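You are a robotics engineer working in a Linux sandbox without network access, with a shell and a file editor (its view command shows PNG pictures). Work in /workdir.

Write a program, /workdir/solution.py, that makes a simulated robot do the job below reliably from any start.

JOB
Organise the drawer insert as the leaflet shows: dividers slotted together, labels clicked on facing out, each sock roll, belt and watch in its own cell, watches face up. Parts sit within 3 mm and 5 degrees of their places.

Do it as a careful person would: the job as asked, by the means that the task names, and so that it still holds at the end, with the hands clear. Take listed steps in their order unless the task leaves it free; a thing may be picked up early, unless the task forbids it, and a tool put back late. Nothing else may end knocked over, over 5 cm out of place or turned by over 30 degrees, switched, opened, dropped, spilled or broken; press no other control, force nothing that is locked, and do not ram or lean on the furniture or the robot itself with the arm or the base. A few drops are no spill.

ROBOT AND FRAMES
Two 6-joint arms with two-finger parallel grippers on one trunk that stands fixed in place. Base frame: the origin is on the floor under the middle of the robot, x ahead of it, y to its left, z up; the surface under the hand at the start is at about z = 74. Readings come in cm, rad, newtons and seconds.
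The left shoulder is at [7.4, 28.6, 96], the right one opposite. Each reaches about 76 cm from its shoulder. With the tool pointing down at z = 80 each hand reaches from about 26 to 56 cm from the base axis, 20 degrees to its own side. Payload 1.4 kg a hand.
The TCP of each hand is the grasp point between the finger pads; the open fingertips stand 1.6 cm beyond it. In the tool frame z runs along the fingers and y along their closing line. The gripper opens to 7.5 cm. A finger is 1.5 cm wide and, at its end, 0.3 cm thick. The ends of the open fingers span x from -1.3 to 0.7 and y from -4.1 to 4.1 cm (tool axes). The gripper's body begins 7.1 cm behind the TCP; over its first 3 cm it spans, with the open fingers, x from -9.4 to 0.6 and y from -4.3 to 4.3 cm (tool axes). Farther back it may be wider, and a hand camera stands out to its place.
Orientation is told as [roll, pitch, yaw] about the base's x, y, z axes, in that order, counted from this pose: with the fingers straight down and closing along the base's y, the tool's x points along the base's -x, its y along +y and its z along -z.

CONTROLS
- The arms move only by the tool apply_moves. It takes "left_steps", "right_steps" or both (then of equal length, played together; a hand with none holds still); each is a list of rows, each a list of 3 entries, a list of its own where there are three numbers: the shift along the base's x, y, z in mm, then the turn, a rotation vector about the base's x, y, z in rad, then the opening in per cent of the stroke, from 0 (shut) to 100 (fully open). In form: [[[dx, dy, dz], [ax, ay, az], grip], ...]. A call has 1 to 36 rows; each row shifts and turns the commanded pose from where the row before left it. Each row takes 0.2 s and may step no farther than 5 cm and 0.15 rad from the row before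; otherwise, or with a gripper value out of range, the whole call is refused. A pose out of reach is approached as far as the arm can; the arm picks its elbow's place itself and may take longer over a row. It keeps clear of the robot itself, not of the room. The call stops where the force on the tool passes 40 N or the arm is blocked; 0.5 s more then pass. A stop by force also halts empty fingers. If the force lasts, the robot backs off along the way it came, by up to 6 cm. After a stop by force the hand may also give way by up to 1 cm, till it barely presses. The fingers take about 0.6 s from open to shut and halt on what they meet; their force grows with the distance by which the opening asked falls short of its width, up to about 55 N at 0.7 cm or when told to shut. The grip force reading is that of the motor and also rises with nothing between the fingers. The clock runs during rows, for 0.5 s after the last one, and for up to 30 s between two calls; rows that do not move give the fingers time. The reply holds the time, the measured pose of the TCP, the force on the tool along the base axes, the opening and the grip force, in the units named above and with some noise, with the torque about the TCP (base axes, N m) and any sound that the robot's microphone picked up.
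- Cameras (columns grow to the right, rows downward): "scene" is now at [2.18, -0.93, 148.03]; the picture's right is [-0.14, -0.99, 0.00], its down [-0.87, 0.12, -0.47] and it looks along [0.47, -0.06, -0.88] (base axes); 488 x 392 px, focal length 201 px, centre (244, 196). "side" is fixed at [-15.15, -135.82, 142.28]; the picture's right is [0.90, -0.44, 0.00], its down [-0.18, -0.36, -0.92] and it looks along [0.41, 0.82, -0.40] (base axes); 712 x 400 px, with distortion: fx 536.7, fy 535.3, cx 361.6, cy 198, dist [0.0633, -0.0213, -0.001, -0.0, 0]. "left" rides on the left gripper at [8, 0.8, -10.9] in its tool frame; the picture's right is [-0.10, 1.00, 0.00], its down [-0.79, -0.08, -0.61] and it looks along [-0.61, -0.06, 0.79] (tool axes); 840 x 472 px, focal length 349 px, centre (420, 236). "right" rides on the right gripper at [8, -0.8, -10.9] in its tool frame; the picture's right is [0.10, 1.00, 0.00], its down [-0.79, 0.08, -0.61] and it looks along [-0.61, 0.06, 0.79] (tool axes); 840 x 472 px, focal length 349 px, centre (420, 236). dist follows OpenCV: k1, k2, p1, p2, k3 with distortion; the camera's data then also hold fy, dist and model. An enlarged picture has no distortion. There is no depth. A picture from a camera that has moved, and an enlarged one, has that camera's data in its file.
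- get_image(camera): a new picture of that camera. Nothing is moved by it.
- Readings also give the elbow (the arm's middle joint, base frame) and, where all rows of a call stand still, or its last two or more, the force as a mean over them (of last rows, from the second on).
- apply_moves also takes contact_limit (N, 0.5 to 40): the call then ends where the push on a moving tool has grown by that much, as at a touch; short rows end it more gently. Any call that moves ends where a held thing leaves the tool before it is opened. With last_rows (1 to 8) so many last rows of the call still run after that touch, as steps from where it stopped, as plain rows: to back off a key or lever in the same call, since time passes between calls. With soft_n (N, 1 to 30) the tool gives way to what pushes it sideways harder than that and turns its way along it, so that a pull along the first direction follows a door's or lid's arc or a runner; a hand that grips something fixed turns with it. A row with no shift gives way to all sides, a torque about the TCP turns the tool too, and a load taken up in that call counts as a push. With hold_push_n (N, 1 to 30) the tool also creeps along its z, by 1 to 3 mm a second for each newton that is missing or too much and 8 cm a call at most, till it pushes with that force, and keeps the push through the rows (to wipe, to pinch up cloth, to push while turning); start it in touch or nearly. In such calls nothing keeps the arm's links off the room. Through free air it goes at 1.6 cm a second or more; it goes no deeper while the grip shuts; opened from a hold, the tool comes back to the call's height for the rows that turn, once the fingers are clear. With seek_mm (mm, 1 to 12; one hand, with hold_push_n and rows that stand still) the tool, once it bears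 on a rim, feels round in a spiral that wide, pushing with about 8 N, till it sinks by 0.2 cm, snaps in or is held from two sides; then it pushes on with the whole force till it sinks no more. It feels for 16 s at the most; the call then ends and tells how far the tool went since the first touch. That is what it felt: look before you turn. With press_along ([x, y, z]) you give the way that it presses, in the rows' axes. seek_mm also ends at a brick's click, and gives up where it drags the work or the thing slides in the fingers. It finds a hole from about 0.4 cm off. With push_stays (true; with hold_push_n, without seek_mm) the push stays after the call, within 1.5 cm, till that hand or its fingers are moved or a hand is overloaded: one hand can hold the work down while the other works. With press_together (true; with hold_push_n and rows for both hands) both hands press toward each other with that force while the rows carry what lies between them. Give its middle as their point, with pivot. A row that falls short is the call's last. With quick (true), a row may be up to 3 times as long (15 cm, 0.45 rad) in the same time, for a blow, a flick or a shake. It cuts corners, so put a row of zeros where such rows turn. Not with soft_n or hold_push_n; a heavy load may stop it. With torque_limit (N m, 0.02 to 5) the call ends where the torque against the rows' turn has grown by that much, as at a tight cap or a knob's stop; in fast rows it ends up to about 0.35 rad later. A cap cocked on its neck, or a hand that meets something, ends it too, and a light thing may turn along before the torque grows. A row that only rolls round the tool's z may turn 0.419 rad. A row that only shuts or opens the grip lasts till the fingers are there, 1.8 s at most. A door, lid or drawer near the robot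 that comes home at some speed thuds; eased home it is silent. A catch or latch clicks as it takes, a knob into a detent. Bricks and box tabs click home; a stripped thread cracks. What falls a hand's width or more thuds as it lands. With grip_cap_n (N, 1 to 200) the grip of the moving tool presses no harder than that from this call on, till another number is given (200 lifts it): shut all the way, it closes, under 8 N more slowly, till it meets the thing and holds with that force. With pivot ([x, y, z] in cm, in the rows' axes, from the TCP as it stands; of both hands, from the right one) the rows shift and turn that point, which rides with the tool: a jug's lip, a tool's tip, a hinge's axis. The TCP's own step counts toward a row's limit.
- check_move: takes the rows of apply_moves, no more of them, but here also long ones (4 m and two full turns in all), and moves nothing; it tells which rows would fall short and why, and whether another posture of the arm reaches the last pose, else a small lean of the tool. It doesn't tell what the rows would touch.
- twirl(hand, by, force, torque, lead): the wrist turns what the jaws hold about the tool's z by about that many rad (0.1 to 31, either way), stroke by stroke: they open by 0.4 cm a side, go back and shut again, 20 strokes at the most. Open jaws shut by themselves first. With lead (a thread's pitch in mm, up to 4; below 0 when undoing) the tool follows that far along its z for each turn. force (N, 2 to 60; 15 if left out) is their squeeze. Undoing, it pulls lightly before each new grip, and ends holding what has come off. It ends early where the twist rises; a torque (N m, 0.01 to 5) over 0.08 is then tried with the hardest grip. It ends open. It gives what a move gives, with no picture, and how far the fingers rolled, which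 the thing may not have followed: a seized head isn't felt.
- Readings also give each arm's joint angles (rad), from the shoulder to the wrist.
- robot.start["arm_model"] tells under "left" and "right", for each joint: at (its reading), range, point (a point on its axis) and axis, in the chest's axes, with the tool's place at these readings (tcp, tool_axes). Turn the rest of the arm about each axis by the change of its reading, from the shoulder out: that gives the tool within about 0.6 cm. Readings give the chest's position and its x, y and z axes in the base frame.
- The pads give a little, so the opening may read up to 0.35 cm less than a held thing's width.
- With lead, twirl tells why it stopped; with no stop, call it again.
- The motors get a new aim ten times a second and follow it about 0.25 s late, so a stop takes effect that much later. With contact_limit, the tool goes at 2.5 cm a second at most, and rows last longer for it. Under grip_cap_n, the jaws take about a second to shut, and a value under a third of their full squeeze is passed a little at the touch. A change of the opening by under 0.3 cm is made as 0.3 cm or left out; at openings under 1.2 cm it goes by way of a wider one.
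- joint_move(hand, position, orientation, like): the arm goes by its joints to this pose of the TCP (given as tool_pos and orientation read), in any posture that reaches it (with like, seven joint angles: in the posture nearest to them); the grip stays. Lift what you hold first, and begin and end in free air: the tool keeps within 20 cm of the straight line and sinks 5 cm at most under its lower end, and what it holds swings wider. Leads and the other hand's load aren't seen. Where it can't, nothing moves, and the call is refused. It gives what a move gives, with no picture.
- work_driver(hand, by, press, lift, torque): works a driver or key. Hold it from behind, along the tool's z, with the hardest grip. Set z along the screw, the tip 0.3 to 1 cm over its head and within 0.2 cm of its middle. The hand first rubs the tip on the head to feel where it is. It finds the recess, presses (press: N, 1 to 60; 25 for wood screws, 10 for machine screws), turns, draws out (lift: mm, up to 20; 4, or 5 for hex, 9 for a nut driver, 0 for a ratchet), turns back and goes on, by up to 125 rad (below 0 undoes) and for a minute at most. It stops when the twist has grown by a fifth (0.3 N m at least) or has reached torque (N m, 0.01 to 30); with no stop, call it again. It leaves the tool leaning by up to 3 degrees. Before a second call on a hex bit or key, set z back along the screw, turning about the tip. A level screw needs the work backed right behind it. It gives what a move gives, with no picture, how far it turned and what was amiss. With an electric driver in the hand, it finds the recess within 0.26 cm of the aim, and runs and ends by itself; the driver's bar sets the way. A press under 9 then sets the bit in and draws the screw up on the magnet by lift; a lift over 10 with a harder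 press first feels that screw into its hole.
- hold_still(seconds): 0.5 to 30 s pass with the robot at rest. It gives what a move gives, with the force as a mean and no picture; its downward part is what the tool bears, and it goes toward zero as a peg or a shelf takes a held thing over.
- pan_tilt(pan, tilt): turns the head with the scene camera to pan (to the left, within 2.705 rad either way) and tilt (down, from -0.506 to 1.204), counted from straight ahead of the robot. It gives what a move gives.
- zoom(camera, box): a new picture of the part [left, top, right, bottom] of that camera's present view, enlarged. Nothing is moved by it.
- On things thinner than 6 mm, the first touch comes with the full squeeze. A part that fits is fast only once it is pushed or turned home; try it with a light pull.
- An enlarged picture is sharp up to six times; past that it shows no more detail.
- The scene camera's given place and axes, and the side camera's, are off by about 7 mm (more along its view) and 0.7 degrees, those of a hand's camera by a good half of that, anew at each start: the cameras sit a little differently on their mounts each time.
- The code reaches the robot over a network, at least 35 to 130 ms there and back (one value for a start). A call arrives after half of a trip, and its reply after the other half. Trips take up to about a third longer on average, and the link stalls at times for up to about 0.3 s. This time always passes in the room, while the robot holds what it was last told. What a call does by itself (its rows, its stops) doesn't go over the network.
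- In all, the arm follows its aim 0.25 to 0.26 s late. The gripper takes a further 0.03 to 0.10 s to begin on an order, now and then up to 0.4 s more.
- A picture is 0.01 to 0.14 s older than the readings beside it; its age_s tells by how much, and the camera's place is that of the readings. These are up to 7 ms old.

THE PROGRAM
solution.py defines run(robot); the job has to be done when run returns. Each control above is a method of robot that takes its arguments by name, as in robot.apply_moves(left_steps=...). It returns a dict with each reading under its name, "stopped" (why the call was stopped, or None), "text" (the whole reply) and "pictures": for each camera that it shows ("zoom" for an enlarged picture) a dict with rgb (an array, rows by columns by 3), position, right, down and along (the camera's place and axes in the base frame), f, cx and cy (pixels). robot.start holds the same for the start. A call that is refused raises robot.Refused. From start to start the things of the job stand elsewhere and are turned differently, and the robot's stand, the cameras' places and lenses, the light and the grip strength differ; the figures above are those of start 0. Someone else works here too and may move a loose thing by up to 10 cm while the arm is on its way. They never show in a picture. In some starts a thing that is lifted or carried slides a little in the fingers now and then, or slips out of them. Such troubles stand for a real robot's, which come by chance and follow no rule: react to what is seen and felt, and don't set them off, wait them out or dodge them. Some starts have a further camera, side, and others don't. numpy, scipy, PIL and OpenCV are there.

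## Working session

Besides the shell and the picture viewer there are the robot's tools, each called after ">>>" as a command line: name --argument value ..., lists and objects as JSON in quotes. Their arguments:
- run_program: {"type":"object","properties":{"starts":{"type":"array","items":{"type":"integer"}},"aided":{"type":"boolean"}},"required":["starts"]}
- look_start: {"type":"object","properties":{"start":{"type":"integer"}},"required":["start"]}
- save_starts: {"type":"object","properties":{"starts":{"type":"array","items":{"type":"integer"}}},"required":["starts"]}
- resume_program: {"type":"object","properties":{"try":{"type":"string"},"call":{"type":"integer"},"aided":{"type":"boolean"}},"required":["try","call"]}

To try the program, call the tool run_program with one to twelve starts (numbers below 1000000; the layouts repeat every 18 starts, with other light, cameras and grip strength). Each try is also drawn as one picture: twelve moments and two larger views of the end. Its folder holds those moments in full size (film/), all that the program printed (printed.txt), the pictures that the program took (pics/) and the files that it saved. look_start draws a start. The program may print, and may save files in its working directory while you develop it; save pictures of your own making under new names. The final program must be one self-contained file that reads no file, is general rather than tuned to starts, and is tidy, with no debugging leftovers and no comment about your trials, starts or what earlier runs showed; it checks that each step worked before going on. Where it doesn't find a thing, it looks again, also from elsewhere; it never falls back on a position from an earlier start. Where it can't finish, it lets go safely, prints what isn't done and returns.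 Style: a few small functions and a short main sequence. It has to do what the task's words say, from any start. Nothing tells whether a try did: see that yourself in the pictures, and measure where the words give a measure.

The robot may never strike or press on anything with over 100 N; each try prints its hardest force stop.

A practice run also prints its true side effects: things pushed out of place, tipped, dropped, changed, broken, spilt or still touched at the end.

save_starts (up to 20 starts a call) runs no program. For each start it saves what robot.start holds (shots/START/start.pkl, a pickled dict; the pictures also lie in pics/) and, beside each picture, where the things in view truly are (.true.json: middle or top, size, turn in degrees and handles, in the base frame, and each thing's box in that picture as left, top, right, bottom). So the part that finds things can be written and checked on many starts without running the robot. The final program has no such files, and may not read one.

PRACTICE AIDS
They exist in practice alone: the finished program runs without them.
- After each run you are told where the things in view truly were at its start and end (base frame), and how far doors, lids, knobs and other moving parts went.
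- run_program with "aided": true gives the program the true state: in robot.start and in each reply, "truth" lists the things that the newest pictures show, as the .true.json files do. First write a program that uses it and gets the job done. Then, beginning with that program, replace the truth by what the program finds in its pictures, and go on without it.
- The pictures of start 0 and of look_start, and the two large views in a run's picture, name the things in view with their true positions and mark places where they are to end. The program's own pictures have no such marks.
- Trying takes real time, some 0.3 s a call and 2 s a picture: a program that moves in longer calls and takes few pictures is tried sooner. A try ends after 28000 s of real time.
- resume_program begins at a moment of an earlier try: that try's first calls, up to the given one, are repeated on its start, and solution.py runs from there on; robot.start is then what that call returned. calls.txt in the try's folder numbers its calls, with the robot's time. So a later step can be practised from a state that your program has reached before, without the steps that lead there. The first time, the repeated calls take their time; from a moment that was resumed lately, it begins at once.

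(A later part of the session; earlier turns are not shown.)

```bash
cd /workdir; cut -c1-130 runs/015_start30/log.txt | head -12; grep -v -E "^look|^   [0-9]" runs/015_start18/log.txt | cut -c1-170 | sed 's/array//g; s/np.float64//g'; grep "^look" runs/015_start18/log.txt | awk '{printf "%s ",$5}'; ls runs/015_start30/pics | tr '\n' ' '
```

```text
look 24 right share 0.77 at [-8.07  4.46 13.12] moved [1.   0.57 0.35] [ 2.92 -0.78  0.09] t 0.4
look 26 right share 0.77 at [-0.41  0.58 12.75] moved [-0.21  0.67  0.11] [ 0.69 -0.36  0.63] t 0.8
look 28 right share 0.82 at [ -3.67 -15.61  12.19] moved [0.1  0.07 0.07] [ 0.28 -0.78 -0.54] t 0.2
Traceback (most recent call last):
  File "solution.py", line 1183, in run
    try: body(spy)
         ~~~~^^^^^
  File "solution.py", line 1194, in run
    b.calibrate(b.right)
    ~~~~~~~~~~~^^^^^^^^^
  File "solution.py", line 986, in calibrate
    raise Trouble(f'the {arm.side} arm could not be calibrated')
ITEMS
checkpoint cal 62
picked 0.31 -1.8 10
  measure [((0.67), ([ 0.  , -0.05,  0.02]), ([-0.32, -0.12,  0.19])), ((0.67), ([ 0.  , -0.05,  0.02]), ([-0.32, -0.12,  0.19]))]
   c [0.1  0.   7.   0.05 0.01 5.32] 0.31
   e [-0.02 -0.12  5.31 -0.02 -0.05  5.41] 0.31
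  measure [((0.67), ([0.03, 0.01, 0.03]), ([-0.08, -0.08, -0.01])), ((0.67), ([0.03, 0.01, 0.03]), ([-0.08, -0.08, -0.01]))]
   c [ 0.09 -0.05  7.1   0.04 -0.05  5.4 ] 0.31
   e [-0.04 -0.    5.22 -0.04  0.02  5.31] 0.31
   relaxed [0.09 0.1  0.84 0.09 0.05 0.89] 0.31
  measure [((0.67), ([-0.  , -0.05, -0.03]), ([-0.06, -0.05,  0.07])), ((0.67), ([-0.  , -0.05, -0.03]), ([-0.06, -0.05,  0.07]))]
picked 0.31 -1.8 10
  measure [((0.74), ([ 0.06, -0.04, -0.15]), ([-0.5 , -0.1 ,  0.12]))]
   c [ 0.08 -0.18  6.96  0.02 -0.08  5.18] 0.31
   e [-0.04 -0.02  5.29 -0.04 -0.02  5.25] 0.31
   relaxed [ 0.04  0.08  0.63  0.04 -0.02  0.7 ] 0.31
  measure [((0.66), ([-0.03,  0.03, -0.05]), ([ 0.11, -0.01,  0.05])), ((0.66), ([-0.03,  0.03, -0.05]), ([ 0.11, -0.01,  0.05]))]
picked 0.31 0.0 17
  measure [((0.65), ([ 0.07, -0.13, -0.24]), ([ 0.01, -0.3 ,  0.12])), ((0.65), ([ 0.07, -0.13, -0.24]), ([ 0.01, -0.3 ,  0.12]))]
   c [0.11 0.08 6.92 0.05 0.11 5.26] 0.31
   e [-0.04 -0.    4.95 -0.04  0.01  4.92] 0.31
   relaxed [ 0.07 -0.14  0.85  0.07 -0.14  0.92] 0.31
  measure [((0.61), ([-0.09,  0.03, -0.01]), ([0.1, 0. , 0.1])), ((0.61), ([-0.09,  0.03, -0.01]), ([0.1, 0. , 0.1]))]
picked 0.33 0.0 10
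  measure [((0.66), ([ 0.06, -0.06,  0.02]), ([-0.02, -0.04,  0.09])), ((0.66), ([ 0.06, -0.06,  0.02]), ([-0.02, -0.04,  0.09]))]
   c [0.11 0.08 6.97 0.05 0.12 5.34] 0.33
   e [-0.    0.02  5.3  -0.    0.05  5.33] 0.33
   relaxed [-0.01 -0.05  0.86 -0.01 -0.08  0.88] 0.33
  measure [((0.56), ([-0.02,  0.04, -0.04]), ([0.07, 0.19, 0.05])), ((0.59), ([ 0.51,  0.02, -0.07]), ([ 0.02, -0.39,  0.05]))]
picked 0.33 0.0 10
  measure [((0.6), ([0.06, 0.01, 0.11]), ([ 0.  , -0.21,  0.02])), ((0.6), ([0.06, 0.01, 0.11]), ([ 0.  , -0.21,  0.02]))]
   c [0.12 0.15 6.99 0.06 0.17 5.31] 0.33
   e [ 0.1  -0.04  5.35  0.1  -0.01  5.37] 0.33
   relaxed [0.04 0.   0.91 0.04 0.01 0.95] 0.33
  measure [((0.53), ([-0.04, -0.11,  0.03]), ([-0.07,  0.09,  0.02])), ((0.53), ([-0.04, -0.11,  0.03]), ([-0.07,  0.09,  0.02]))]
checkpoint div 239
pink label [(14, ([19., 37.])), (12, ([18., 37.]))]
LABEL pink label 0.82 [18.9  37.24  0.94] [-0.01  0.01  1.  ] [ 0.24  0.97 -0.01]
green label [(18, ([-1., 43.])), (10, ([-2., 43.])), (7, ([ 7., 40.])), (3, ([-8., 42.]))]
LABEL green label 0.83 [-1.93 42.58  0.93] [-0. -0.  1.] [-0.85 -0.53 -0.  ]
yellow label [(15, ([ 6., 39.])), (12, ([ 6., 39.])), (9, ([-9., 41.])), (6, ([ 5., 39.])), (4, ([-8., 41.])), (3, ([ 2., 41.]))]
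LABEL yellow label 0.94 [ 6.54 39.85  0.85] [0.02 0.03 1.  ] [ 0.51  0.86 -0.04]
checkpoint lab 268
0.71 0.76 0.78 0.82 0.88 0.00 0.00 0.00 0.76 0.86 0.75 0.62 0.71 0.66 0.66 0.70 0.83 0.71 0.81 0.80 0.72 0.59 0.71 0.70 0.81 0.70 0.72 0.72 0.82 0.72 0.76 0.70 0.81 0.65 0.67 0.66 0.80 0.72 0.84 0.84 0.86 0.76 0.85 0.64 0.86 0.77 0.80 0.75 000_left.json 000_left.png 000_right.json 000_right.png 000_scene.json 000_scene.png 000_side.json 000_side.png 005_scene.json 005_scene.png 006_zoom.json 006_zoom.png 007_zoom.json 007_zoom.png 008_zoom.json 008_zoom.png 009_zoom.json 009_zoom.png 010_zoom.json 010_zoom.png 014_right.json 014_right.png 016_right.json 016_right.png 019_right.json 019_right.png 023_right.json 023_right.png 027_right.json 027_right.png 030_right.json 030_right.png 033_right.json 033_right.png 036_right.json 036_right.png 
```

```bash
cd /workdir && ls src dev runs | head -100 && wc -l src/* && cat dev/build.sh
```

```text
dev:
base0.py
build.sh
cal8.py
e1.py
e2.py
e3.py
e4.py
e5.py
env.py
fit8.pkl
fit8b.pkl
fit8c.pkl
g.pkl
g1.py
g2.py
g3.py
g4.py
g5.py
g6.py
g7.py
items3.pkl
items3b.pkl
k.pkl
k1.py
kin.py
lab.py
labT.pkl
labfit.py
lib.py
m0.png
m1.png
m2.png
models0.py
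mont.py
s1.py
s2.py
s3.py
s4.py
s5.py
s6.py
s7.py
sceneT.pkl
sceneT8.pkl
sceneX.pkl
scn.py
show.py
t.png
t1.py
t2.png
tile.py
trace.py
truth.py
v8.pkl
vis.py
vis2.py
x1.py
x2.py
x3.py
x4.py
z8.pkl

runs:
002_start5
003_start5
004_start0
004_start1
004_start2
004_start3
004_start4
004_start5
004_start6
004_start7
004_start8
005_start10
005_start11
005_start12
005_start13
005_start14
005_start15
005_start16
005_start17
005_start9
006_start8
007_start8
008_start8
009_start8
010_start8
011_start8
012_start3
013_start3
014_start3
015_start18
015_start30

src:
a_head.py
b_models.py
c_vision.py
c_vision2.py
  126 src/a_head.py
  129 src/b_models.py
  188 src/c_vision.py
  140 src/c_vision2.py
  119 src/d_arm.py
  137 src/e_motion.py
  156 src/f_bench.py
  110 src/g_dividers.py
 1105 total
#!/bin/bash
# usage: dev/build.sh experiment.py
cd /workdir
( for f in src/[a-z]_*.py; do cat $f; echo; echo; done; [ -n "$1" ] && cat dev/trace.py "$@" ) > solution.py
python -c "import ast;ast.parse(open('solution.py').read())"
```

```bash
cd /workdir && cat src/a_head.py src/b_models.py src/c_vision.py
```

```text
"""Organises the drawer insert: dividers, labels, socks, belts and watches, as its leaflet shows.

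Lengths are in cm. The world frame has its origin in the middle of the insert's underside, x toward
the insert's back wall, y to the left and z up. Things are modelled as unions of convex solids and
found by fitting these models to pictures; the same fits calibrate both arms while they work.
"""
import itertools

import cv2
import numpy as np
from scipy.optimize import least_squares, linear_sum_assignment
from scipy.spatial import ConvexHull
from scipy.spatial.transform import Rotation

DEG = np.pi / 180
RNG = np.random.default_rng(0)


class Trouble(Exception):
    """A step did not work out."""


# ---------------------------------------------------------------- geometry

def rx(a):
    c, s = np.cos(a), np.sin(a)
    return np.array([[1, 0, 0], [0, c, -s], [0, s, c]])


def ry(a):
    c, s = np.cos(a), np.sin(a)
    return np.array([[c, 0, s], [0, 1, 0], [-s, 0, c]])


def rz(a):
    c, s = np.cos(a), np.sin(a)
    return np.array([[c, -s, 0], [s, c, 0], [0, 0, 1]])


def frame(R=np.eye(3), p=(0, 0, 0)):
    T = np.eye(4)
    T[:3, :3], T[:3, 3] = R, p
    return T


def shift(x=0.0, y=0.0, z=0.0):
    return frame(p=(x, y, z))


def inv(T):
    return frame(T[:3, :3].T, -T[:3, :3].T @ T[:3, 3])


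def apply(T, points):
    return np.asarray(points, float) @ T[:3, :3].T + T[:3, 3]


def nudge(T, x, centre=None):
    """T shifted by x[:3] and turned by the rotation vector x[3:] about a centre (or its origin)."""
    centre = T[:3, 3] if centre is None else centre
    R = cv2.Rodrigues(np.array(x[3:], float))[0]
    return frame(R @ T[:3, :3], R @ (T[:3, 3] - centre) + centre + x[:3])


def gap(A, B):
    """The shift and the turn that nudge A onto B."""
    return np.r_[B[:3, 3] - A[:3, 3], Rotation.from_matrix(B[:3, :3] @ A[:3, :3].T).as_rotvec()]


def norm(v):
    return np.linalg.norm(v, axis=-1)


def spread(shifts, turns, axes=np.eye(3)):
    """The uncertainty of a pose, from standard deviations (cm, degrees) along the given axes."""
    return np.kron(np.eye(2), axes) * np.r_[np.ones(3) * shifts, np.ones(3) * turns * DEG]


def box(xs, ys, zs):
    return np.array(list(itertools.product(xs, ys, zs)), float)


def prism(outline, span, axis):
    """The corners of a flat outline drawn out along one axis."""
    return np.vstack([np.insert(np.array(outline, float), axis, s, axis=1) for s in span])


class Shape:
    """A union of convex solids, each given as (corners, rough colour)."""

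    def __init__(self, solids, step=0.4):
        self.solids, faces, points, dirs = solids, [], [], []
        for corners, _ in solids:
            hull = ConvexHull(corners)
            faces.append(np.unique(hull.equations.round(5) + 0.0, axis=0))
            for i, k in itertools.product(range(hull.nsimplex), range(3)):
                j = hull.neighbors[i, k]
                if i < j and hull.equations[i, :3] @ hull.equations[j, :3] < 0.999:
                    a, b = corners[np.delete(hull.simplices[i], k)]
                    n = int(np.ceil(norm(b - a) / step))
                    points.append(a + np.outer((np.arange(n) + 0.5) / n, b - a))
                    dirs.append(np.tile((b - a) / norm(b - a), (n, 1)))
        self.faces = [f.astype(np.float32) for f in faces]
        self.points, self.dirs = np.vstack(points), np.vstack(dirs)
        self.low = np.array([c.min(0) for c, _ in solids])
        self.high = np.array([c.max(0) for c, _ in solids])
        self.corners = np.vstack([c for c, _ in solids])


class Thing:
    """A shape at a pose in the world."""

    def __init__(self, shape, T=np.eye(4), name=''):
        self.shape, self.T, self.name = shape, T, name

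    def distance(self, points, cap=2.0):
        """How far each point lies outside this thing (below 0: inside), up to cap."""
        local = apply(inv(self.T), points)
        d = np.full(len(local), cap)
        near = (self.shape.low < local.max(0) + cap) & (self.shape.high > local.min(0) - cap)
        for k in np.flatnonzero(near.all(1)):
            faces = self.shape.faces[k]
            d = np.minimum(d, (faces[:, :3] @ local.T + faces[:, 3:]).max(0))
        return d


# ---------------------------------------------------------------- the things of the job

TABLE_Z, FLOOR_Z, RIM_Z = -0.8, 0.8, 6.0
WHITE, FELT, MAT, WOOD = (242, 248, 254), (165, 165, 163), (64, 73, 89), (138, 111, 79)
BEECH, WALNUT, SHADE, BLACK = (200, 168, 122), (115, 72, 50), (90, 90, 90), (0, 0, 0)
CUSHION = (195, 186, 174)
RACK_Y, LONG_X, SHORT_Y = (20.5, 24.3, 28.1, 31.9, 35.7), (4, -4), (-7.5, 0, 7.5)


def finger(side):
    """One finger, with its inner face at y = 0: a thin blade and the wedge behind it."""
    tip = box((-0.72, 0.46), (0, 0.29 * side), (1.52,))
    waist = box((-2.93, 0.54), (0.02 * side, 0.74 * side), (-1.22,))
    root = box((-5.9, 0.54), (0.06 * side, 2.46 * side), (-5.3,))
    return Shape([(np.vstack([tip, waist]), BLACK), (np.vstack([waist, root]), BLACK)], 0.25)


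FINGERS = finger(-1), finger(1)
PALM = Shape([(np.vstack([box((-6.2, 1.1), (-6.4, 6.4), (-5.0,)),
                          box((-9.4, 1.1), (-6.4, 6.4), (-6.4, -8.8))]), BLACK)], 0.8)
WRIST_PARTS = Shape([(box((-8, -0.8), (-3.6, 3.6), (-21, -8.8)), BLACK),
                     (box((-0.8, 9.8), (-2.1, 2.1), (-12.8, -9.8)), BLACK)], 0.8)
BACKDROP = Shape([(box((-9, 3), (-9, 9), (1.6, 1.61)), WHITE)], 50)


def hand_parts(T, width):
    return [Thing(FINGERS[0], T @ shift(y=-width / 2)), Thing(FINGERS[1], T @ shift(y=width / 2)),
            Thing(PALM, T)]


def insert_solids():
    solids = [(box((-12.5, 12.5), (-15.5, 15.5), (0, FLOOR_Z)), FELT)]
    for s in (-1, 1):
        solids += [(box((12 * s, 13 * s), (-16, 16), (0, RIM_Z)), WHITE),
                   (box((-13, 13), (15 * s, 16 * s), (0, RIM_Z)), WHITE)]
        for half, deep, top, colour in ((0.65, 0.6, 4.4, WHITE), (0.24, 0.61, 4.0, SHADE)):
            solids += [(box((12 * s, (12 - deep) * s), (y - half, y + half), (1, top)), colour)
                       for y in SHORT_Y]
            solids += [(box((x - half, x + half), (15 * s, (15 - deep) * s), (1, top)), colour)
                       for x in LONG_X]
    return solids


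def rack_solids():
    """The mat with the blocks that hold the dividers and the stands for the labels."""
    solids = [(box((-17.5, 24), (-56, 56), (TABLE_Z - 0.01, TABLE_Z)), WOOD),
              (box((-15.05, 19), (-44.05, 44.05), (TABLE_Z, -0.01)), BEECH),
              (box((-14.72, 18.67), (-43.72, 43.72), (-0.1, 0)), MAT)]
    solids += [(box((x - 0.45, x + 0.45), (38.9, 43.5), (0, 2.4)), BEECH) for x in (-8, 2, 12)]
    for y, s, t in itertools.product(RACK_Y, (-1, 1), (-1, 1)):
        x = 2 + s * (11 if y < 26 else 8.5)
        solids.append((box((x - 0.78, x + 0.78), (y + 0.3 * t, y + 0.87 * t), (0, 1.4)), BEECH))
    return solids


KIT = Shape(insert_solids() + rack_solids())


def divider_shape(half, notches, up, colour):
    """A divider along x: a bar, and the teeth between the notches on its upper or lower side."""
    cuts = np.r_[-half, np.ravel([(x - 0.25, x + 0.25) for x in notches]), half].reshape(-1, 2)
    return Shape([(box((-half, half), (-0.2, 0.2), (0, -2 * up)), colour)]
                 + [(box(xs, (-0.2, 0.2), (0, 2 * up)), colour) for xs in cuts])


LONG = divider_shape(14.95, SHORT_Y, 1, WALNUT)
SHORT = divider_shape(11.95, sorted(LONG_X), -1, BEECH)
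BEYOND = Thing(Shape([(box((24, 60), (-70, 70), (TABLE_Z, 9)), BLACK),
                      (box((28, 60), (-70, 0), (TABLE_Z, 35)), BLACK)], 3))
PLATFORM = Shape([(box((-30, 15.5), (-46, 46), (80, 89.5)), (42, 43, 46))], 1.5)


def label_shape(colour):
    """A label as it sits on the front wall: the web on top, the long leg with the text outside."""
    legs = [[(0.84 * s, 0), (0.54 * s, 0), (0.54 * s, 0.45 - h), (0.74 * s, -h), (0.84 * s, -h)]
            for s, h in ((-1, 2.0), (1, 1.1))]
    return Shape([(box((-0.84, 0.84), (-2.2, 2.2), (0, 0.5)), colour)]
                 + [(prism(leg, (-2.2, 2.2), 1), colour) for leg in legs], 0.2)


def rounded(a, b, power, count=16):
    """The outline of an oval with these half axes, the squarer the higher the power."""
    t = (np.arange(count) + 0.5) * 2 * np.pi / count
    r = (abs(np.cos(t)) ** power + abs(np.sin(t)) ** power) ** (-1 / power)
    return np.c_[a * r * np.cos(t), b * r * np.sin(t)]


def disc(radius, zs):
    return prism(rounded(radius, radius, 2), zs, 2)


def pillow(section, height, ends):
    """A body along y, made of a section scaled by k at y and at -y for each (k, y) in ends."""
    return np.vstack([prism(section * k + (0, height), (-y, y), 1) for k, y in ends])


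def sock_shape(colour):
    """A sock roll on the ground, with its axis along y."""
    return Shape([(pillow(rounded(2.42, 2.38, 3.1), 2.4, ((1, 2.4), (0.88, 2.66))), colour)], 0.5)


def belt_shape(top, side):
    return Shape([(disc(2.69, (0, 2.95)), side), (disc(2.69, (2.95, 3)), top),
                  (disc(0.62, (2.9, 3.01)), np.multiply(side, 0.3))], 0.5)


def watch_shape(colour):
    """A watch on its cushion, with the strap along x."""
    section = rounded(2.12, 1.9, 3.5, 12)
    return Shape([(pillow(section, 1.9, ((1, 2.0), (0.68, 2.6))), CUSHION),
                  (pillow(section, 2.0, ((1.04, 0.48),)), colour),
                  (disc(1.78, (3.85, 4.43)), colour), (disc(1.43, (4.3, 4.45)), WHITE)], 0.5)


LABELS = {'pink label': (label_shape((225, 138, 170)), 7.5),
          'green label': (label_shape((86, 150, 106)), -3.75),
          'yellow label': (label_shape((228, 200, 80)), -11.25)}
ITEMS = {'white sock': (sock_shape((285, 290, 297)), (8.1, 11.35)),
         'grey sock': (sock_shape((180, 186, 194)), (0, 11.35)),
         'black sock': (sock_shape((29, 30, 32)), (-8.1, 11.35)),
         'pink sock': (sock_shape((275, 57, 175)), (8.1, 3.75)),
         'teal sock': (sock_shape((75, 172, 159)), (0, 3.75)),
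         'red sock': (sock_shape((126, 32, 43)), (-8.1, 3.75)),
         'black belt': (belt_shape((46, 46, 45), (24, 23, 22)), (8.1, -3.75)),
         'brown belt': (belt_shape((138, 92, 70), (85, 50, 34)), (0, -3.75)),
         'cream belt': (belt_shape((265, 258, 232), (170, 160, 142)), (-8.1, -3.75)),
         'gold watch': (watch_shape((175, 140, 62)), (8.1, -11.35)),
         'blue watch': (watch_shape((70, 112, 190)), (0, -11.35)),
         'red watch': (watch_shape((175, 68, 66)), (-8.1, -11.35))}
# ---------------------------------------------------------------- fitting models to pictures

class View:
    """A picture and the pose of its camera (x right, y down, z along the view)."""

    def __init__(self, picture, T):
        self.T, self.f = T, picture['f']
        self.centre = np.array([picture['cx'], picture['cy']]) - 0.5
        self.image = cv2.GaussianBlur(picture['rgb'].astype(np.float32), (0, 0), 0.7)
        self.size = np.array(self.image.shape[1::-1])
        self.cover = []

    def pixel(self, points):
        q = (points - self.T[:3, 3]) @ self.T[:3, :3]
        return self.centre + self.f * q[..., :2] / np.maximum(q[..., 2:], 0.01)

    def ray(self, uv):
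        return np.insert((uv - self.centre) / self.f, 2, 1, axis=-1) @ self.T[:3, :3].T

    def on_level(self, uv, z):
        ray = self.ray(uv)
        return self.T[:3, 3] + ray * (z - self.T[2, 3]) / ray[..., 2:]

    def shows(self, uv, margin=3):
        return ((uv > margin) & (uv < self.size - 1 - margin)).all(-1)


def camera_pose(picture):
    axes = np.column_stack([picture['right'], picture['down'], picture['along']])
    return frame(Rotation.from_matrix(axes).as_matrix(), picture['position'])


def sample(image, uv):
    """The image's values at an array of pixel positions."""
    flat = uv.reshape(-1, 2).astype(np.float32)
    grid = np.resize(flat, (len(flat) // 1024 + 1, 1024, 2))
    out = cv2.remap(image, grid, None, cv2.INTER_LINEAR, borderMode=cv2.BORDER_REPLICATE)
    return out.reshape(grid.size // 2, -1)[:len(flat)].reshape(uv.shape[:-1] + image.shape[2:])


def cast(view, things, uv):
    """For each pixel the depth, the expected log colour and the index of the thing it shows."""
    depth, colour, index = np.full(len(uv), np.inf), np.zeros((len(uv), 3)), np.full(len(uv), -1)
    rays = view.ray(uv)
    for i, thing in enumerate(things + view.cover):
        eye = apply(inv(thing.T), view.T[:3, 3]).astype(np.float32)
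        local = (rays @ thing.T[:3, :3]).T.astype(np.float32)
        for faces, (corners, paint) in zip(thing.shape.faces, thing.shape.solids):
            outline = view.pixel(apply(thing.T, corners))
            low, high = outline.min(0), outline.max(0)
            if (high < 0).any() or (low > view.size).any():
                continue
            k = np.flatnonzero((uv[:, 0] >= low[0]) & (uv[:, 0] <= high[0])
                               & (uv[:, 1] >= low[1]) & (uv[:, 1] <= high[1]))
            slope = faces[:, :3] @ local[:, k] + 1e-12
            t = -(faces[:, :3] @ eye + faces[:, 3])[:, None] / slope
            entry = np.where(slope < 0, t, -np.inf)
            near = entry.max(0)
            hit = (near > 0) & (near < np.where(slope > 0, t, np.inf).min(0)) & (near < depth[k])
            up = faces[entry[:, hit].argmax(0), :3] @ thing.T[2, :3]
            k = k[hit]
            depth[k], index[k] = near[hit], i
            colour[k] = np.outer(0.58 + 0.42 * np.maximum(up, -0.3), paint)
    return depth, np.log(colour + 12), index


def expected_edges(view, movers, others, most=900):
    """Visible edge points of the movers, with their normals in the picture and their contrasts."""
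    points = np.vstack([apply(t.T, t.shape.points) for t in movers])
    dirs = np.vstack([t.shape.dirs @ t.T[:3, :3].T for t in movers])
    keep = np.flatnonzero(view.shows(view.pixel(points)))
    keep = RNG.permutation(keep)[:4 * most]
    depth = (points[keep] - view.T[:3, 3]) @ view.T[:3, 2]
    keep = keep[cast(view, movers + others, view.pixel(points[keep]))[0] > depth - 0.04]
    points, uv = points[keep], view.pixel(points[keep])
    along = view.pixel(points + 0.01 * dirs[keep]) - uv
    normal = along[:, ::-1] * [1, -1] / (norm(along)[:, None] + 1e-9)
    _, colour, index = cast(view, movers + others, np.vstack([uv + 1.2 * normal, uv - 1.2 * normal]))
    contrast = colour[:len(uv)] - colour[len(uv):]
    keep = np.flatnonzero((norm(contrast) > 0.3) & (index.reshape(2, -1).min(0) >= 0))[:most]
    return points[keep], normal[keep], contrast[keep] / norm(contrast[keep])[:, None]


def measure_edges(view, points, normal, contrast, reach):
    """Where the picture has such an edge within reach pixels of each point, and how clearly."""
    uv, steps = view.pixel(points), np.arange(-reach - 1.5, reach + 1.6, 0.5)
    line = uv[:, None] + steps[:, None] * normal[:, None]
    side = normal[:, None, ::-1] * [1, -1]
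    profile = sum(sample(view.image, line + s * side) for s in (-1.3, 0, 1.3)) / 3
    level = cv2.blur(profile, (9, 1)) if len(uv) else profile
    slope = ((profile[:, 2:] - profile[:, :-2]) / (level.mean(1, keepdims=True) + 12)
             * contrast[:, None]).sum(2)
    peak = (slope[:, 1:-1] >= slope[:, :-2]) & (slope[:, 1:-1] > slope[:, 2:])
    score = peak * np.sqrt(slope[:, 1:-1].clip(0, 0.5)) * np.exp(-(steps[2:-2] / reach) ** 2)
    i, k = np.arange(len(uv)), score.argmax(1) + 1
    a, b, c = slope[i, k - 1], slope[i, k], slope[i, k + 1]
    offset = steps[k + 1] + 0.25 * np.clip((a - c) / np.minimum(a - 2 * b + c, -1e-6), -1, 1)
    return uv + offset[:, None] * normal, np.clip((b - 0.025) / 0.07, 0, 1) * (score.max(1) > 0)


def pixel_rates(view, points, normal, centre):
    """How fast each point moves along its normal in the picture as its thing is nudged."""
    q = (points - view.T[:3, 3]) @ view.T[:3, :3]
    g = np.c_[normal, -(normal * q[:, :2]).sum(1) / q[:, 2]] * view.f / q[:, 2:]
    g = g @ view.T[:3, :3].T
    return np.c_[g, np.cross(points - centre, g)]


def fit(views, movers, others, doubt, centre=None):
    """Moves things as one body, within the doubt, till their edges meet those in the pictures.

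    Returns the share of the expected edges that were found, and the information on the pose.
    """
    start = [t.T for t in movers]
    centre = start[0][:3, 3] if centre is None else centre
    x, share, info = np.zeros(6), 0.0, np.zeros((6, 6))
    for stage in (2.5, 1.2, 0.5, 0.0):
        seen = []
        for view in views:
            points, normal, contrast = expected_edges(view, movers, others)
            if len(points) > 5:
                blur = np.median(norm(pixel_rates(view, points, normal, centre) @ doubt))
                reach = round(np.clip(stage * blur, 2, 2 + 4 * stage))
                seen.append((view, apply(start[0] @ inv(movers[0].T), points), normal, reach,
                             *measure_edges(view, points, normal, contrast, reach)))
        if not seen:
            break
        for _ in range(4):
            move = nudge(np.eye(4), doubt @ x, centre)
            info, pull, found = np.zeros((6, 6)), np.zeros(6), []
            for view, points, normal, reach, edge, clear in seen:
                points = apply(move, points)
                miss = ((edge - view.pixel(points)) * normal).sum(1)
                J = pixel_rates(view, points, normal, apply(move, centre))
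                w = clear / (1 + (miss / (0.3 * reach)) ** 2) * min(1, 60 / len(miss)) / 0.4 ** 2
                info, pull = info + (J.T * w) @ J, pull + J.T @ (w * miss)
                found.append(clear * (abs(miss) < 1.2))
            x += np.linalg.solve(doubt.T @ info @ doubt + np.eye(6), doubt.T @ pull - x)
        share = np.concatenate(found).mean()
        for thing, T in zip(movers, start):
            thing.T = nudge(T, doubt @ x, centre)
    return share, info


def anneal(score, size, count=500, rounds=8):
    """The vector, of about unit spread, with the best score; score rates many at once."""
    X = RNG.normal(size=(4 * count, size))
    for k in range(rounds):
        best = X[np.argsort(0.0015 * (X ** 2).sum(1) - score(X))[:count // 20]]
        a, b, c = best[RNG.integers(len(best), size=(3, count))]
        X = np.vstack([best, a + 0.5 * (b - c) + RNG.normal(size=a.shape) * 0.3 * 0.65 ** k])
    return best[0]


def match(view, movers, others, doubt, centre):
    """Moves things as one body, from far off, till their edges lie near those in the picture."""
    for flank, part in ((9, 1.0), (4, 0.3)):
        points, normal, contrast = expected_edges(view, movers, others, 300)
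        if len(points) < 20:
            return
        image = np.log(cv2.GaussianBlur(view.image, (0, 0), flank / 2) + 12)

        def score(X):
            x = X @ doubt.T * part
            R = Rotation.from_rotvec(x[:, 3:]).as_matrix().transpose(0, 2, 1)
            uv = view.pixel((points - centre) @ R + centre + x[:, None, :3])
            step = sample(image, uv + flank / 2 * normal) - sample(image, uv - flank / 2 * normal)
            return np.tanh(np.einsum('ijk,jk->ij', step, contrast) / 0.4).mean(1)

        x = doubt @ anneal(score, 6) * part
        for thing in movers:
            thing.T = nudge(thing.T, x, centre)


def search(view, movers, others, doubt, centre, enough=0.75, tries=4):
    """Like fit, for things that may be far from where they are thought to be."""
    start, results = [t.T for t in movers], []
    while len(results) < tries and not any(r[0] > enough for r in results):
        for thing, T in zip(movers, start):
            thing.T = T
        match(view, movers, others, doubt, centre)
        results.append((*fit([view], movers, others, doubt, centre), [t.T for t in movers]))
    share, info, poses = max(results, key=lambda r: r[0])
    for thing, T in zip(movers, poses):
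        thing.T = T
    return share, info
```

```bash
cd /workdir && cat src/c_vision2.py src/d_arm.py
```

```text
# ---------------------------------------------------------------- finding things by their colours

def tones(colour):
    """Log brightness, log red over green and log blue over green."""
    return np.log(np.add(colour, 12.0)) @ np.array([[1, 3, 0], [1, -3, -3], [1, 0, 3]]) / 3


def mesh(xs, ys):
    return np.stack(np.meshgrid(xs, ys), -1).reshape(-1, 2).astype(float)


def balance(view, things):
    """Gives a view its tones, in a light set by mat, table and felt, and the tones to be expected."""
    uv = mesh(*[np.arange(0, n, 4) for n in view.size])
    _, colour, index = cast(view, things, uv)
    paint = np.exp(colour) - 12
    plain = np.min([norm(paint - c) for c in (MAT, WOOD, FELT)], 0) < 1
    image = view.image + 0.014 * (view.image - 185).clip(0) ** 2      # undoes the highlights' fading
    gain = np.median(paint[plain] / (sample(image, uv[plain]) + 1), 0) if plain.sum() > 30 else 1
    view.tones = tones(np.minimum(image * gain, 330)).astype(np.float32)
    known = np.c_[tones(paint), index < len(things)]
    view.known = known.reshape(-1, (view.size[0] + 3) // 4, 4).astype(np.float32)
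    return view


def unlike(found, expected, shading):
    """How badly tones go with the expected ones, whose brightness is only known so well."""
    miss = found - expected
    return np.minimum((miss[..., 0] / shading) ** 2 + (miss[..., 1:] ** 2).sum(-1)
                      / (0.09 + 0.2 * norm(expected[..., 1:])) ** 2, 9)


def ground(xy):
    """The height of what a thing stands on at these places."""
    x, y = np.moveaxis(np.asarray(xy)[..., :2], -1, 0)
    return np.where((abs(x) < 12) & (abs(y) < 15), FLOOR_Z,
                    np.where((abs(x - 2) < 17.2) & (abs(y) < 44.2), 0, TABLE_Z))


def likeness(view, shape, R, spots):
    """How much more the view looks like this shape at each spot than like what is around it."""
    middle = np.median(spots, 0)
    thing = Thing(shape, frame(R, middle))
    outline = view.pixel(apply(thing.T, shape.corners))
    low, high = outline.min(0), outline.max(0)
    uv = mesh(*np.linspace(1.15 * low - 0.15 * high, 1.15 * high - 0.15 * low, 19).T)
    cover, view.cover = view.cover, []
    depth, colour, index = cast(view, [thing], uv)
    view.cover, inside = cover, index == 0
    depth[~inside] = np.median(depth[inside])
    points = view.T[:3, 3] + view.ray(uv) * depth[:, None] - middle
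    expected = tones(np.exp(colour[inside]) - 12)
    uv = view.pixel(spots[:, None] + points)
    found, known = sample(view.tones, uv), sample(view.known, uv / 4)
    bare = np.minimum(unlike(found, known[..., :3] - (0.15, 0, 0), 0.45), 5)
    for colour in (MAT, WOOD):
        bare = np.minimum(bare, unlike(found, tones(colour) - (0.15, 0, 0), 0.45) + 2)
    seen = known[..., 3] * view.shows(uv, 0)
    shading = np.where(points[inside, 2] > shape.high[:, 2].max() - 0.9, 0.22, 0.55)
    own = (bare[:, inside] - unlike(found[:, inside], expected, shading)) * seen[:, inside]
    spill = (bare[:, ~inside] - unlike(found[:, ~inside], np.median(expected, 0), 0.4)).clip(0)
    return (own.sum(1) - 0.7 * (spill * seen[:, ~inside]).sum(1)) / inside.sum()


def item_poses(view, name, xy, turns):
    """The likeness of an item at these places in its best turn, and these turns."""
    spots = np.c_[xy, ground(xy)]
    yaws = np.arange(1 if 'belt' in name else turns) * np.pi / turns
    scores = np.array([likeness(view, ITEMS[name][0], rz(yaw), spots) for yaw in yaws])
    return scores.max(0), yaws[scores.argmax(0)]


def refine_item(view, name, xy, reach):
    """The best pose of an item within reach of a place, and its likeness."""
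    for radius, turns in ((reach, 6), (reach / 3, 18)):
        spots = xy + mesh(*[np.linspace(-radius, radius, 9)] * 2)
        scores, yaws = item_poses(view, name, spots, turns)
        best = scores.argmax()
        xy = spots[best]
    return frame(rz(yaws[best]), np.r_[xy, ground(xy)]), scores[best]


def find_items(view, names, xy):
    """Poses and likenesses of the named items among these places, no two in one place."""
    scores, spots = np.array([item_poses(view, name, xy, 2)[0] for name in names]), []
    for _ in range(len(names) + 2):
        spots.append(xy[scores.max(0).argmax()])
        scores[:, norm(xy - spots[-1]) < 4.2] = -9
    near = mesh(*[(-0.6, 0, 0.6)] * 2)
    table = [item_poses(view, name, np.vstack([p + near for p in spots]), 4)[0].reshape(-1, 9).max(1)
             for name in names]
    chosen = linear_sum_assignment(table, maximize=True)[1]
    return {name: refine_item(view, name, spots[k], 1.2) for name, k in zip(names, chosen)}


def label_blobs(view, name):
    """The patches of a label's colour that are big enough for it, as pixels; the largest first."""
    a, b = view.tones[..., 1], view.tones[..., 2]
    mask = {'pink label': (a + b > 0.25) & (a > 0.12) & (a < 1.0) & (b < 0.55) & (b > -0.03),
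            'green label': (a + b < -0.3) & (a < -0.04) & (b < 0.3 * a),
            'yellow label': (b < -0.27 - 1.2 * a) & (b < -0.3) & (a > -0.08)}[name]
    mask = cv2.medianBlur(mask.astype(np.uint8), 3)
    count, index, stats, _ = cv2.connectedComponentsWithStats(cv2.dilate(mask, np.ones((3, 3))))
    blobs = [np.argwhere((index == k) & (mask > 0))[:, ::-1].astype(float)
             for k in 1 + np.argsort(-stats[1:, cv2.CC_STAT_AREA])[:6]]
    scale = [view.f / norm(view.on_level(uv.mean(0), 1) - view.T[:3, 3]) for uv in blobs]
    return [uv for uv, s in zip(blobs, scale) if 1.5 < len(uv) / s ** 2 < 24]


def fit_label(views, name, point, others):
    """The pose of the label near a point, from its outlines in these views; and how well it fits."""
    ways = rounded(1, 1, 2, 24)
    shape, seen = LABELS[name][0], []
    for view in views:
        blobs = [uv for uv in label_blobs(view, name)
                 if norm(view.on_level(uv.mean(0), point[2]) - point) < 4]
        if blobs:
            seen.append((view, (np.vstack(blobs) @ ways.T).max(0) + 0.5))
    if len(seen) < 2:
        return None, 0.0
    corners = shape.corners[ConvexHull(shape.corners).vertices]

    def misses(x, T):
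        points = apply(nudge(T, x), corners)
        over = np.concatenate([(view.pixel(points) @ ways.T).max(0) - far for view, far in seen])
        return np.where(over > 0, 0.6 * over, over)

    guesses = []
    for R in Rotation.create_group('O').as_matrix():
        best = least_squares(misses, np.zeros(6), loss='soft_l1', max_nfev=20, args=[frame(R, point)])
        T = nudge(frame(R, point), best.x)
        if all(norm(gap(T, other)[3:]) > 0.3 for _, other in guesses):
            guesses.append((best.cost, T))
    results = []
    for cost, T in sorted(guesses, key=lambda g: g[0])[:3]:
        label = Thing(shape, T)
        share = fit([view for view, _ in seen], [label], others, spread(0.08, 2))[0]
        results.append((share - 0.1 * np.log(cost + 10), share, label.T))
    _, share, T = max(results, key=lambda r: r[0])
    return T, share
# ---------------------------------------------------------------- the arms

DOWN = np.diag([-1.0, 1, -1])
UPPER_ARM, FOREARM, WRIST, HAND = 26.4, np.array([24.5, 0, 6]), 7.4, np.array([-4.4, 0, -16.63])
JOINT_LOW = np.array([-2.4, -1.2, 0.45, -1.46, -1.45, -1.97])
JOINT_HIGH = np.array([2.4, 1.9, 2.9, 1.46, 1.45, 1.97])
STIFFNESS = np.array([80, 80, 80, 10, 10, 10])


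def hand_pose(p, yaw=0.0, pitch=0.0, roll=0.0):
    """A pose of the hand; it points down at first, and a pitch leans it the way it faces."""
    return frame(rz(yaw) @ ry(-pitch) @ rx(roll) @ DOWN, p)


def chain(q):
    """The pose of the hand from the arm's foot, and a point on and the axis of each joint."""
    turned = rz(q[0])
    shoulder = 2 * turned[:, 0]
    elbow = shoulder + UPPER_ARM * (turned @ ry(q[1]))[:, 2]
    wrist = elbow + turned @ ry(q[1] + q[2] - np.pi / 2) @ FOREARM
    pitched = turned @ ry(q[1] + q[2] + q[3] - np.pi)
    knuckle = wrist - WRIST * pitched[:, 2]
    R = pitched @ rx(q[4]) @ rz(q[5])
    return (frame(R @ DOWN, knuckle + R @ HAND),
            np.array([0 * elbow, shoulder, elbow, wrist, knuckle, knuckle]),
            np.array([turned[:, 2], *[turned[:, 1]] * 3, pitched[:, 0], R[:, 2]]))


def angles_for(T):
    """The joint angles for a pose of the hand from the arm's foot; NaN where it is too far."""
    R = T[:3, :3] @ DOWN
    knuckle = T[:3, 3] - R @ HAND
    turn = np.arctan2(knuckle[1], knuckle[0])
    M = rz(-turn) @ R
    pitch = np.arctan2(M[0, 2], M[2, 2])
    r = np.hypot(*knuckle[:2]) - 2 + WRIST * np.sin(pitch)
    z = knuckle[2] + WRIST * np.cos(pitch)
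    length = np.hypot(FOREARM[0], FOREARM[2])
    cos = (r * r + z * z - UPPER_ARM ** 2 - length ** 2) / (2 * UPPER_ARM * length)
    bend = np.arccos(cos) if abs(cos) <= 1 else np.nan
    shoulder = np.arctan2(r, z) - np.arctan2(length * np.sin(bend), UPPER_ARM + length * cos)
    elbow = bend + np.arctan2(FOREARM[2], FOREARM[0])
    return np.array([turn, shoulder, elbow, np.pi + pitch - shoulder - elbow,
                     -np.arcsin(np.clip(M[1, 2], -1, 1)), np.arctan2(M[1, 0], M[1, 1])])


def weight_torques(q):
    """About what each joint bears of the arm's own weight (N m)."""
    T, points, axes = chain(q)
    middles = np.vstack([(points[:-1] + points[1:]) / 2, apply(T, [-3.5, 0, -9])])
    masses = np.triu(np.tile([0, 1.4, 1.0, 0.4, 0.4, 0.9], (6, 1)))
    lever = masses @ middles - masses.sum(1)[:, None] * points
    return 0.098 * (lever[:, 0] * axes[:, 1] - lever[:, 1] * axes[:, 0])


class Calibration:
    """Learns, picture by picture, where a hand and its camera truly are for the angles read."""
    SIGMA = np.r_[[2.5 * DEG] * 6,                       # zero of each joint
                  [1.5] * 3, [1.5 * DEG] * 3,            # foot of the arm
                  [0.1] * 3, [0.45 * DEG] * 3,           # length of the hand, turn of its camera
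                  np.array([0, .1, .1, .5, .5, .5]) * DEG + 1e-6,    # sag under weight
                  [0.12 * DEG] * 6]                      # play, by the way a joint last moved
    NOISE = spread(0.03, 0.08)

    def __init__(self, foot, mount):
        self.foot, self.mount = foot, mount
        self.x, self.cov, self.sightings = np.zeros(30), np.eye(30), []

    def hand(self, q, play, x=None):
        p = self.SIGMA * (self.x if x is None else x)
        true = q + p[:6] + p[18:24] * weight_torques(q) + p[24:] * play
        return nudge(self.foot, p[6:12]) @ chain(true)[0] @ shift(*p[12:15])

    def angles(self, T, play=0.0):
        p = self.SIGMA * self.x
        q = angles_for(inv(nudge(self.foot, p[6:12])) @ T @ shift(*-p[12:15])) - p[:6]
        return q - p[18:24] * weight_torques(q) - p[24:] * play

    def camera(self, q, play, x=None):
        x = self.x if x is None else x
        turn = nudge(np.eye(4), np.r_[0, 0, 0, (self.SIGMA * x)[15:18]])
        return self.hand(q, play, x) @ turn @ self.mount

    def rates(self, q, play):
        T = self.camera(q, play)
        return np.array([gap(T, self.camera(q, play, self.x + d)) for d in np.eye(30) / 50]).T * 50

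    def doubt(self, rates):
        return np.linalg.cholesky(rates @ self.cov @ rates.T + self.NOISE @ self.NOISE.T)

    def learn(self, q, play, rates, camera, info):
        info = np.linalg.solve(np.eye(6) + info @ self.NOISE @ self.NOISE.T, info)
        self.sightings.append((q, play, rates, camera, info))
        for stage in range(3):
            total, pull = np.eye(30), -self.x
            for q, play, rates, camera, info in self.sightings:
                miss = gap(self.camera(q, play), camera)
                weight = info / (1 + (miss @ info @ miss / 25 if stage else 0))
                total, pull = total + rates.T @ weight @ rates, pull + rates.T @ weight @ miss
            self.cov = np.linalg.inv(total)
            self.x = self.x + self.cov @ pull


def read_pose(reading, side):
    """The pose of a hand in the robot's base frame, as its motors tell it."""
    R = Rotation.from_euler('xyz', reading[side + '_orientation']).as_matrix()
    return frame(R @ DOWN, reading[side + '_tool_pos'])


FEET = {'left': shift(6, 30, 96), 'right': shift(6, -30, 96)}


def find_mount(picture, reading, side):
    """Where a hand's camera sits on it, from the outline of the fingers in its picture."""
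    view = View(picture, inv(read_pose(reading, side)) @ camera_pose(picture))
    *parts, palm = hand_parts(np.eye(4), reading[side + '_width'])
    parts, view.cover = [Thing(BACKDROP)] + parts, [palm]
    share, _ = search(view, parts, [], spread(0.5, 0.2), np.zeros(3), 0.9)
    return inv(parts[0].T) @ view.T, share
```

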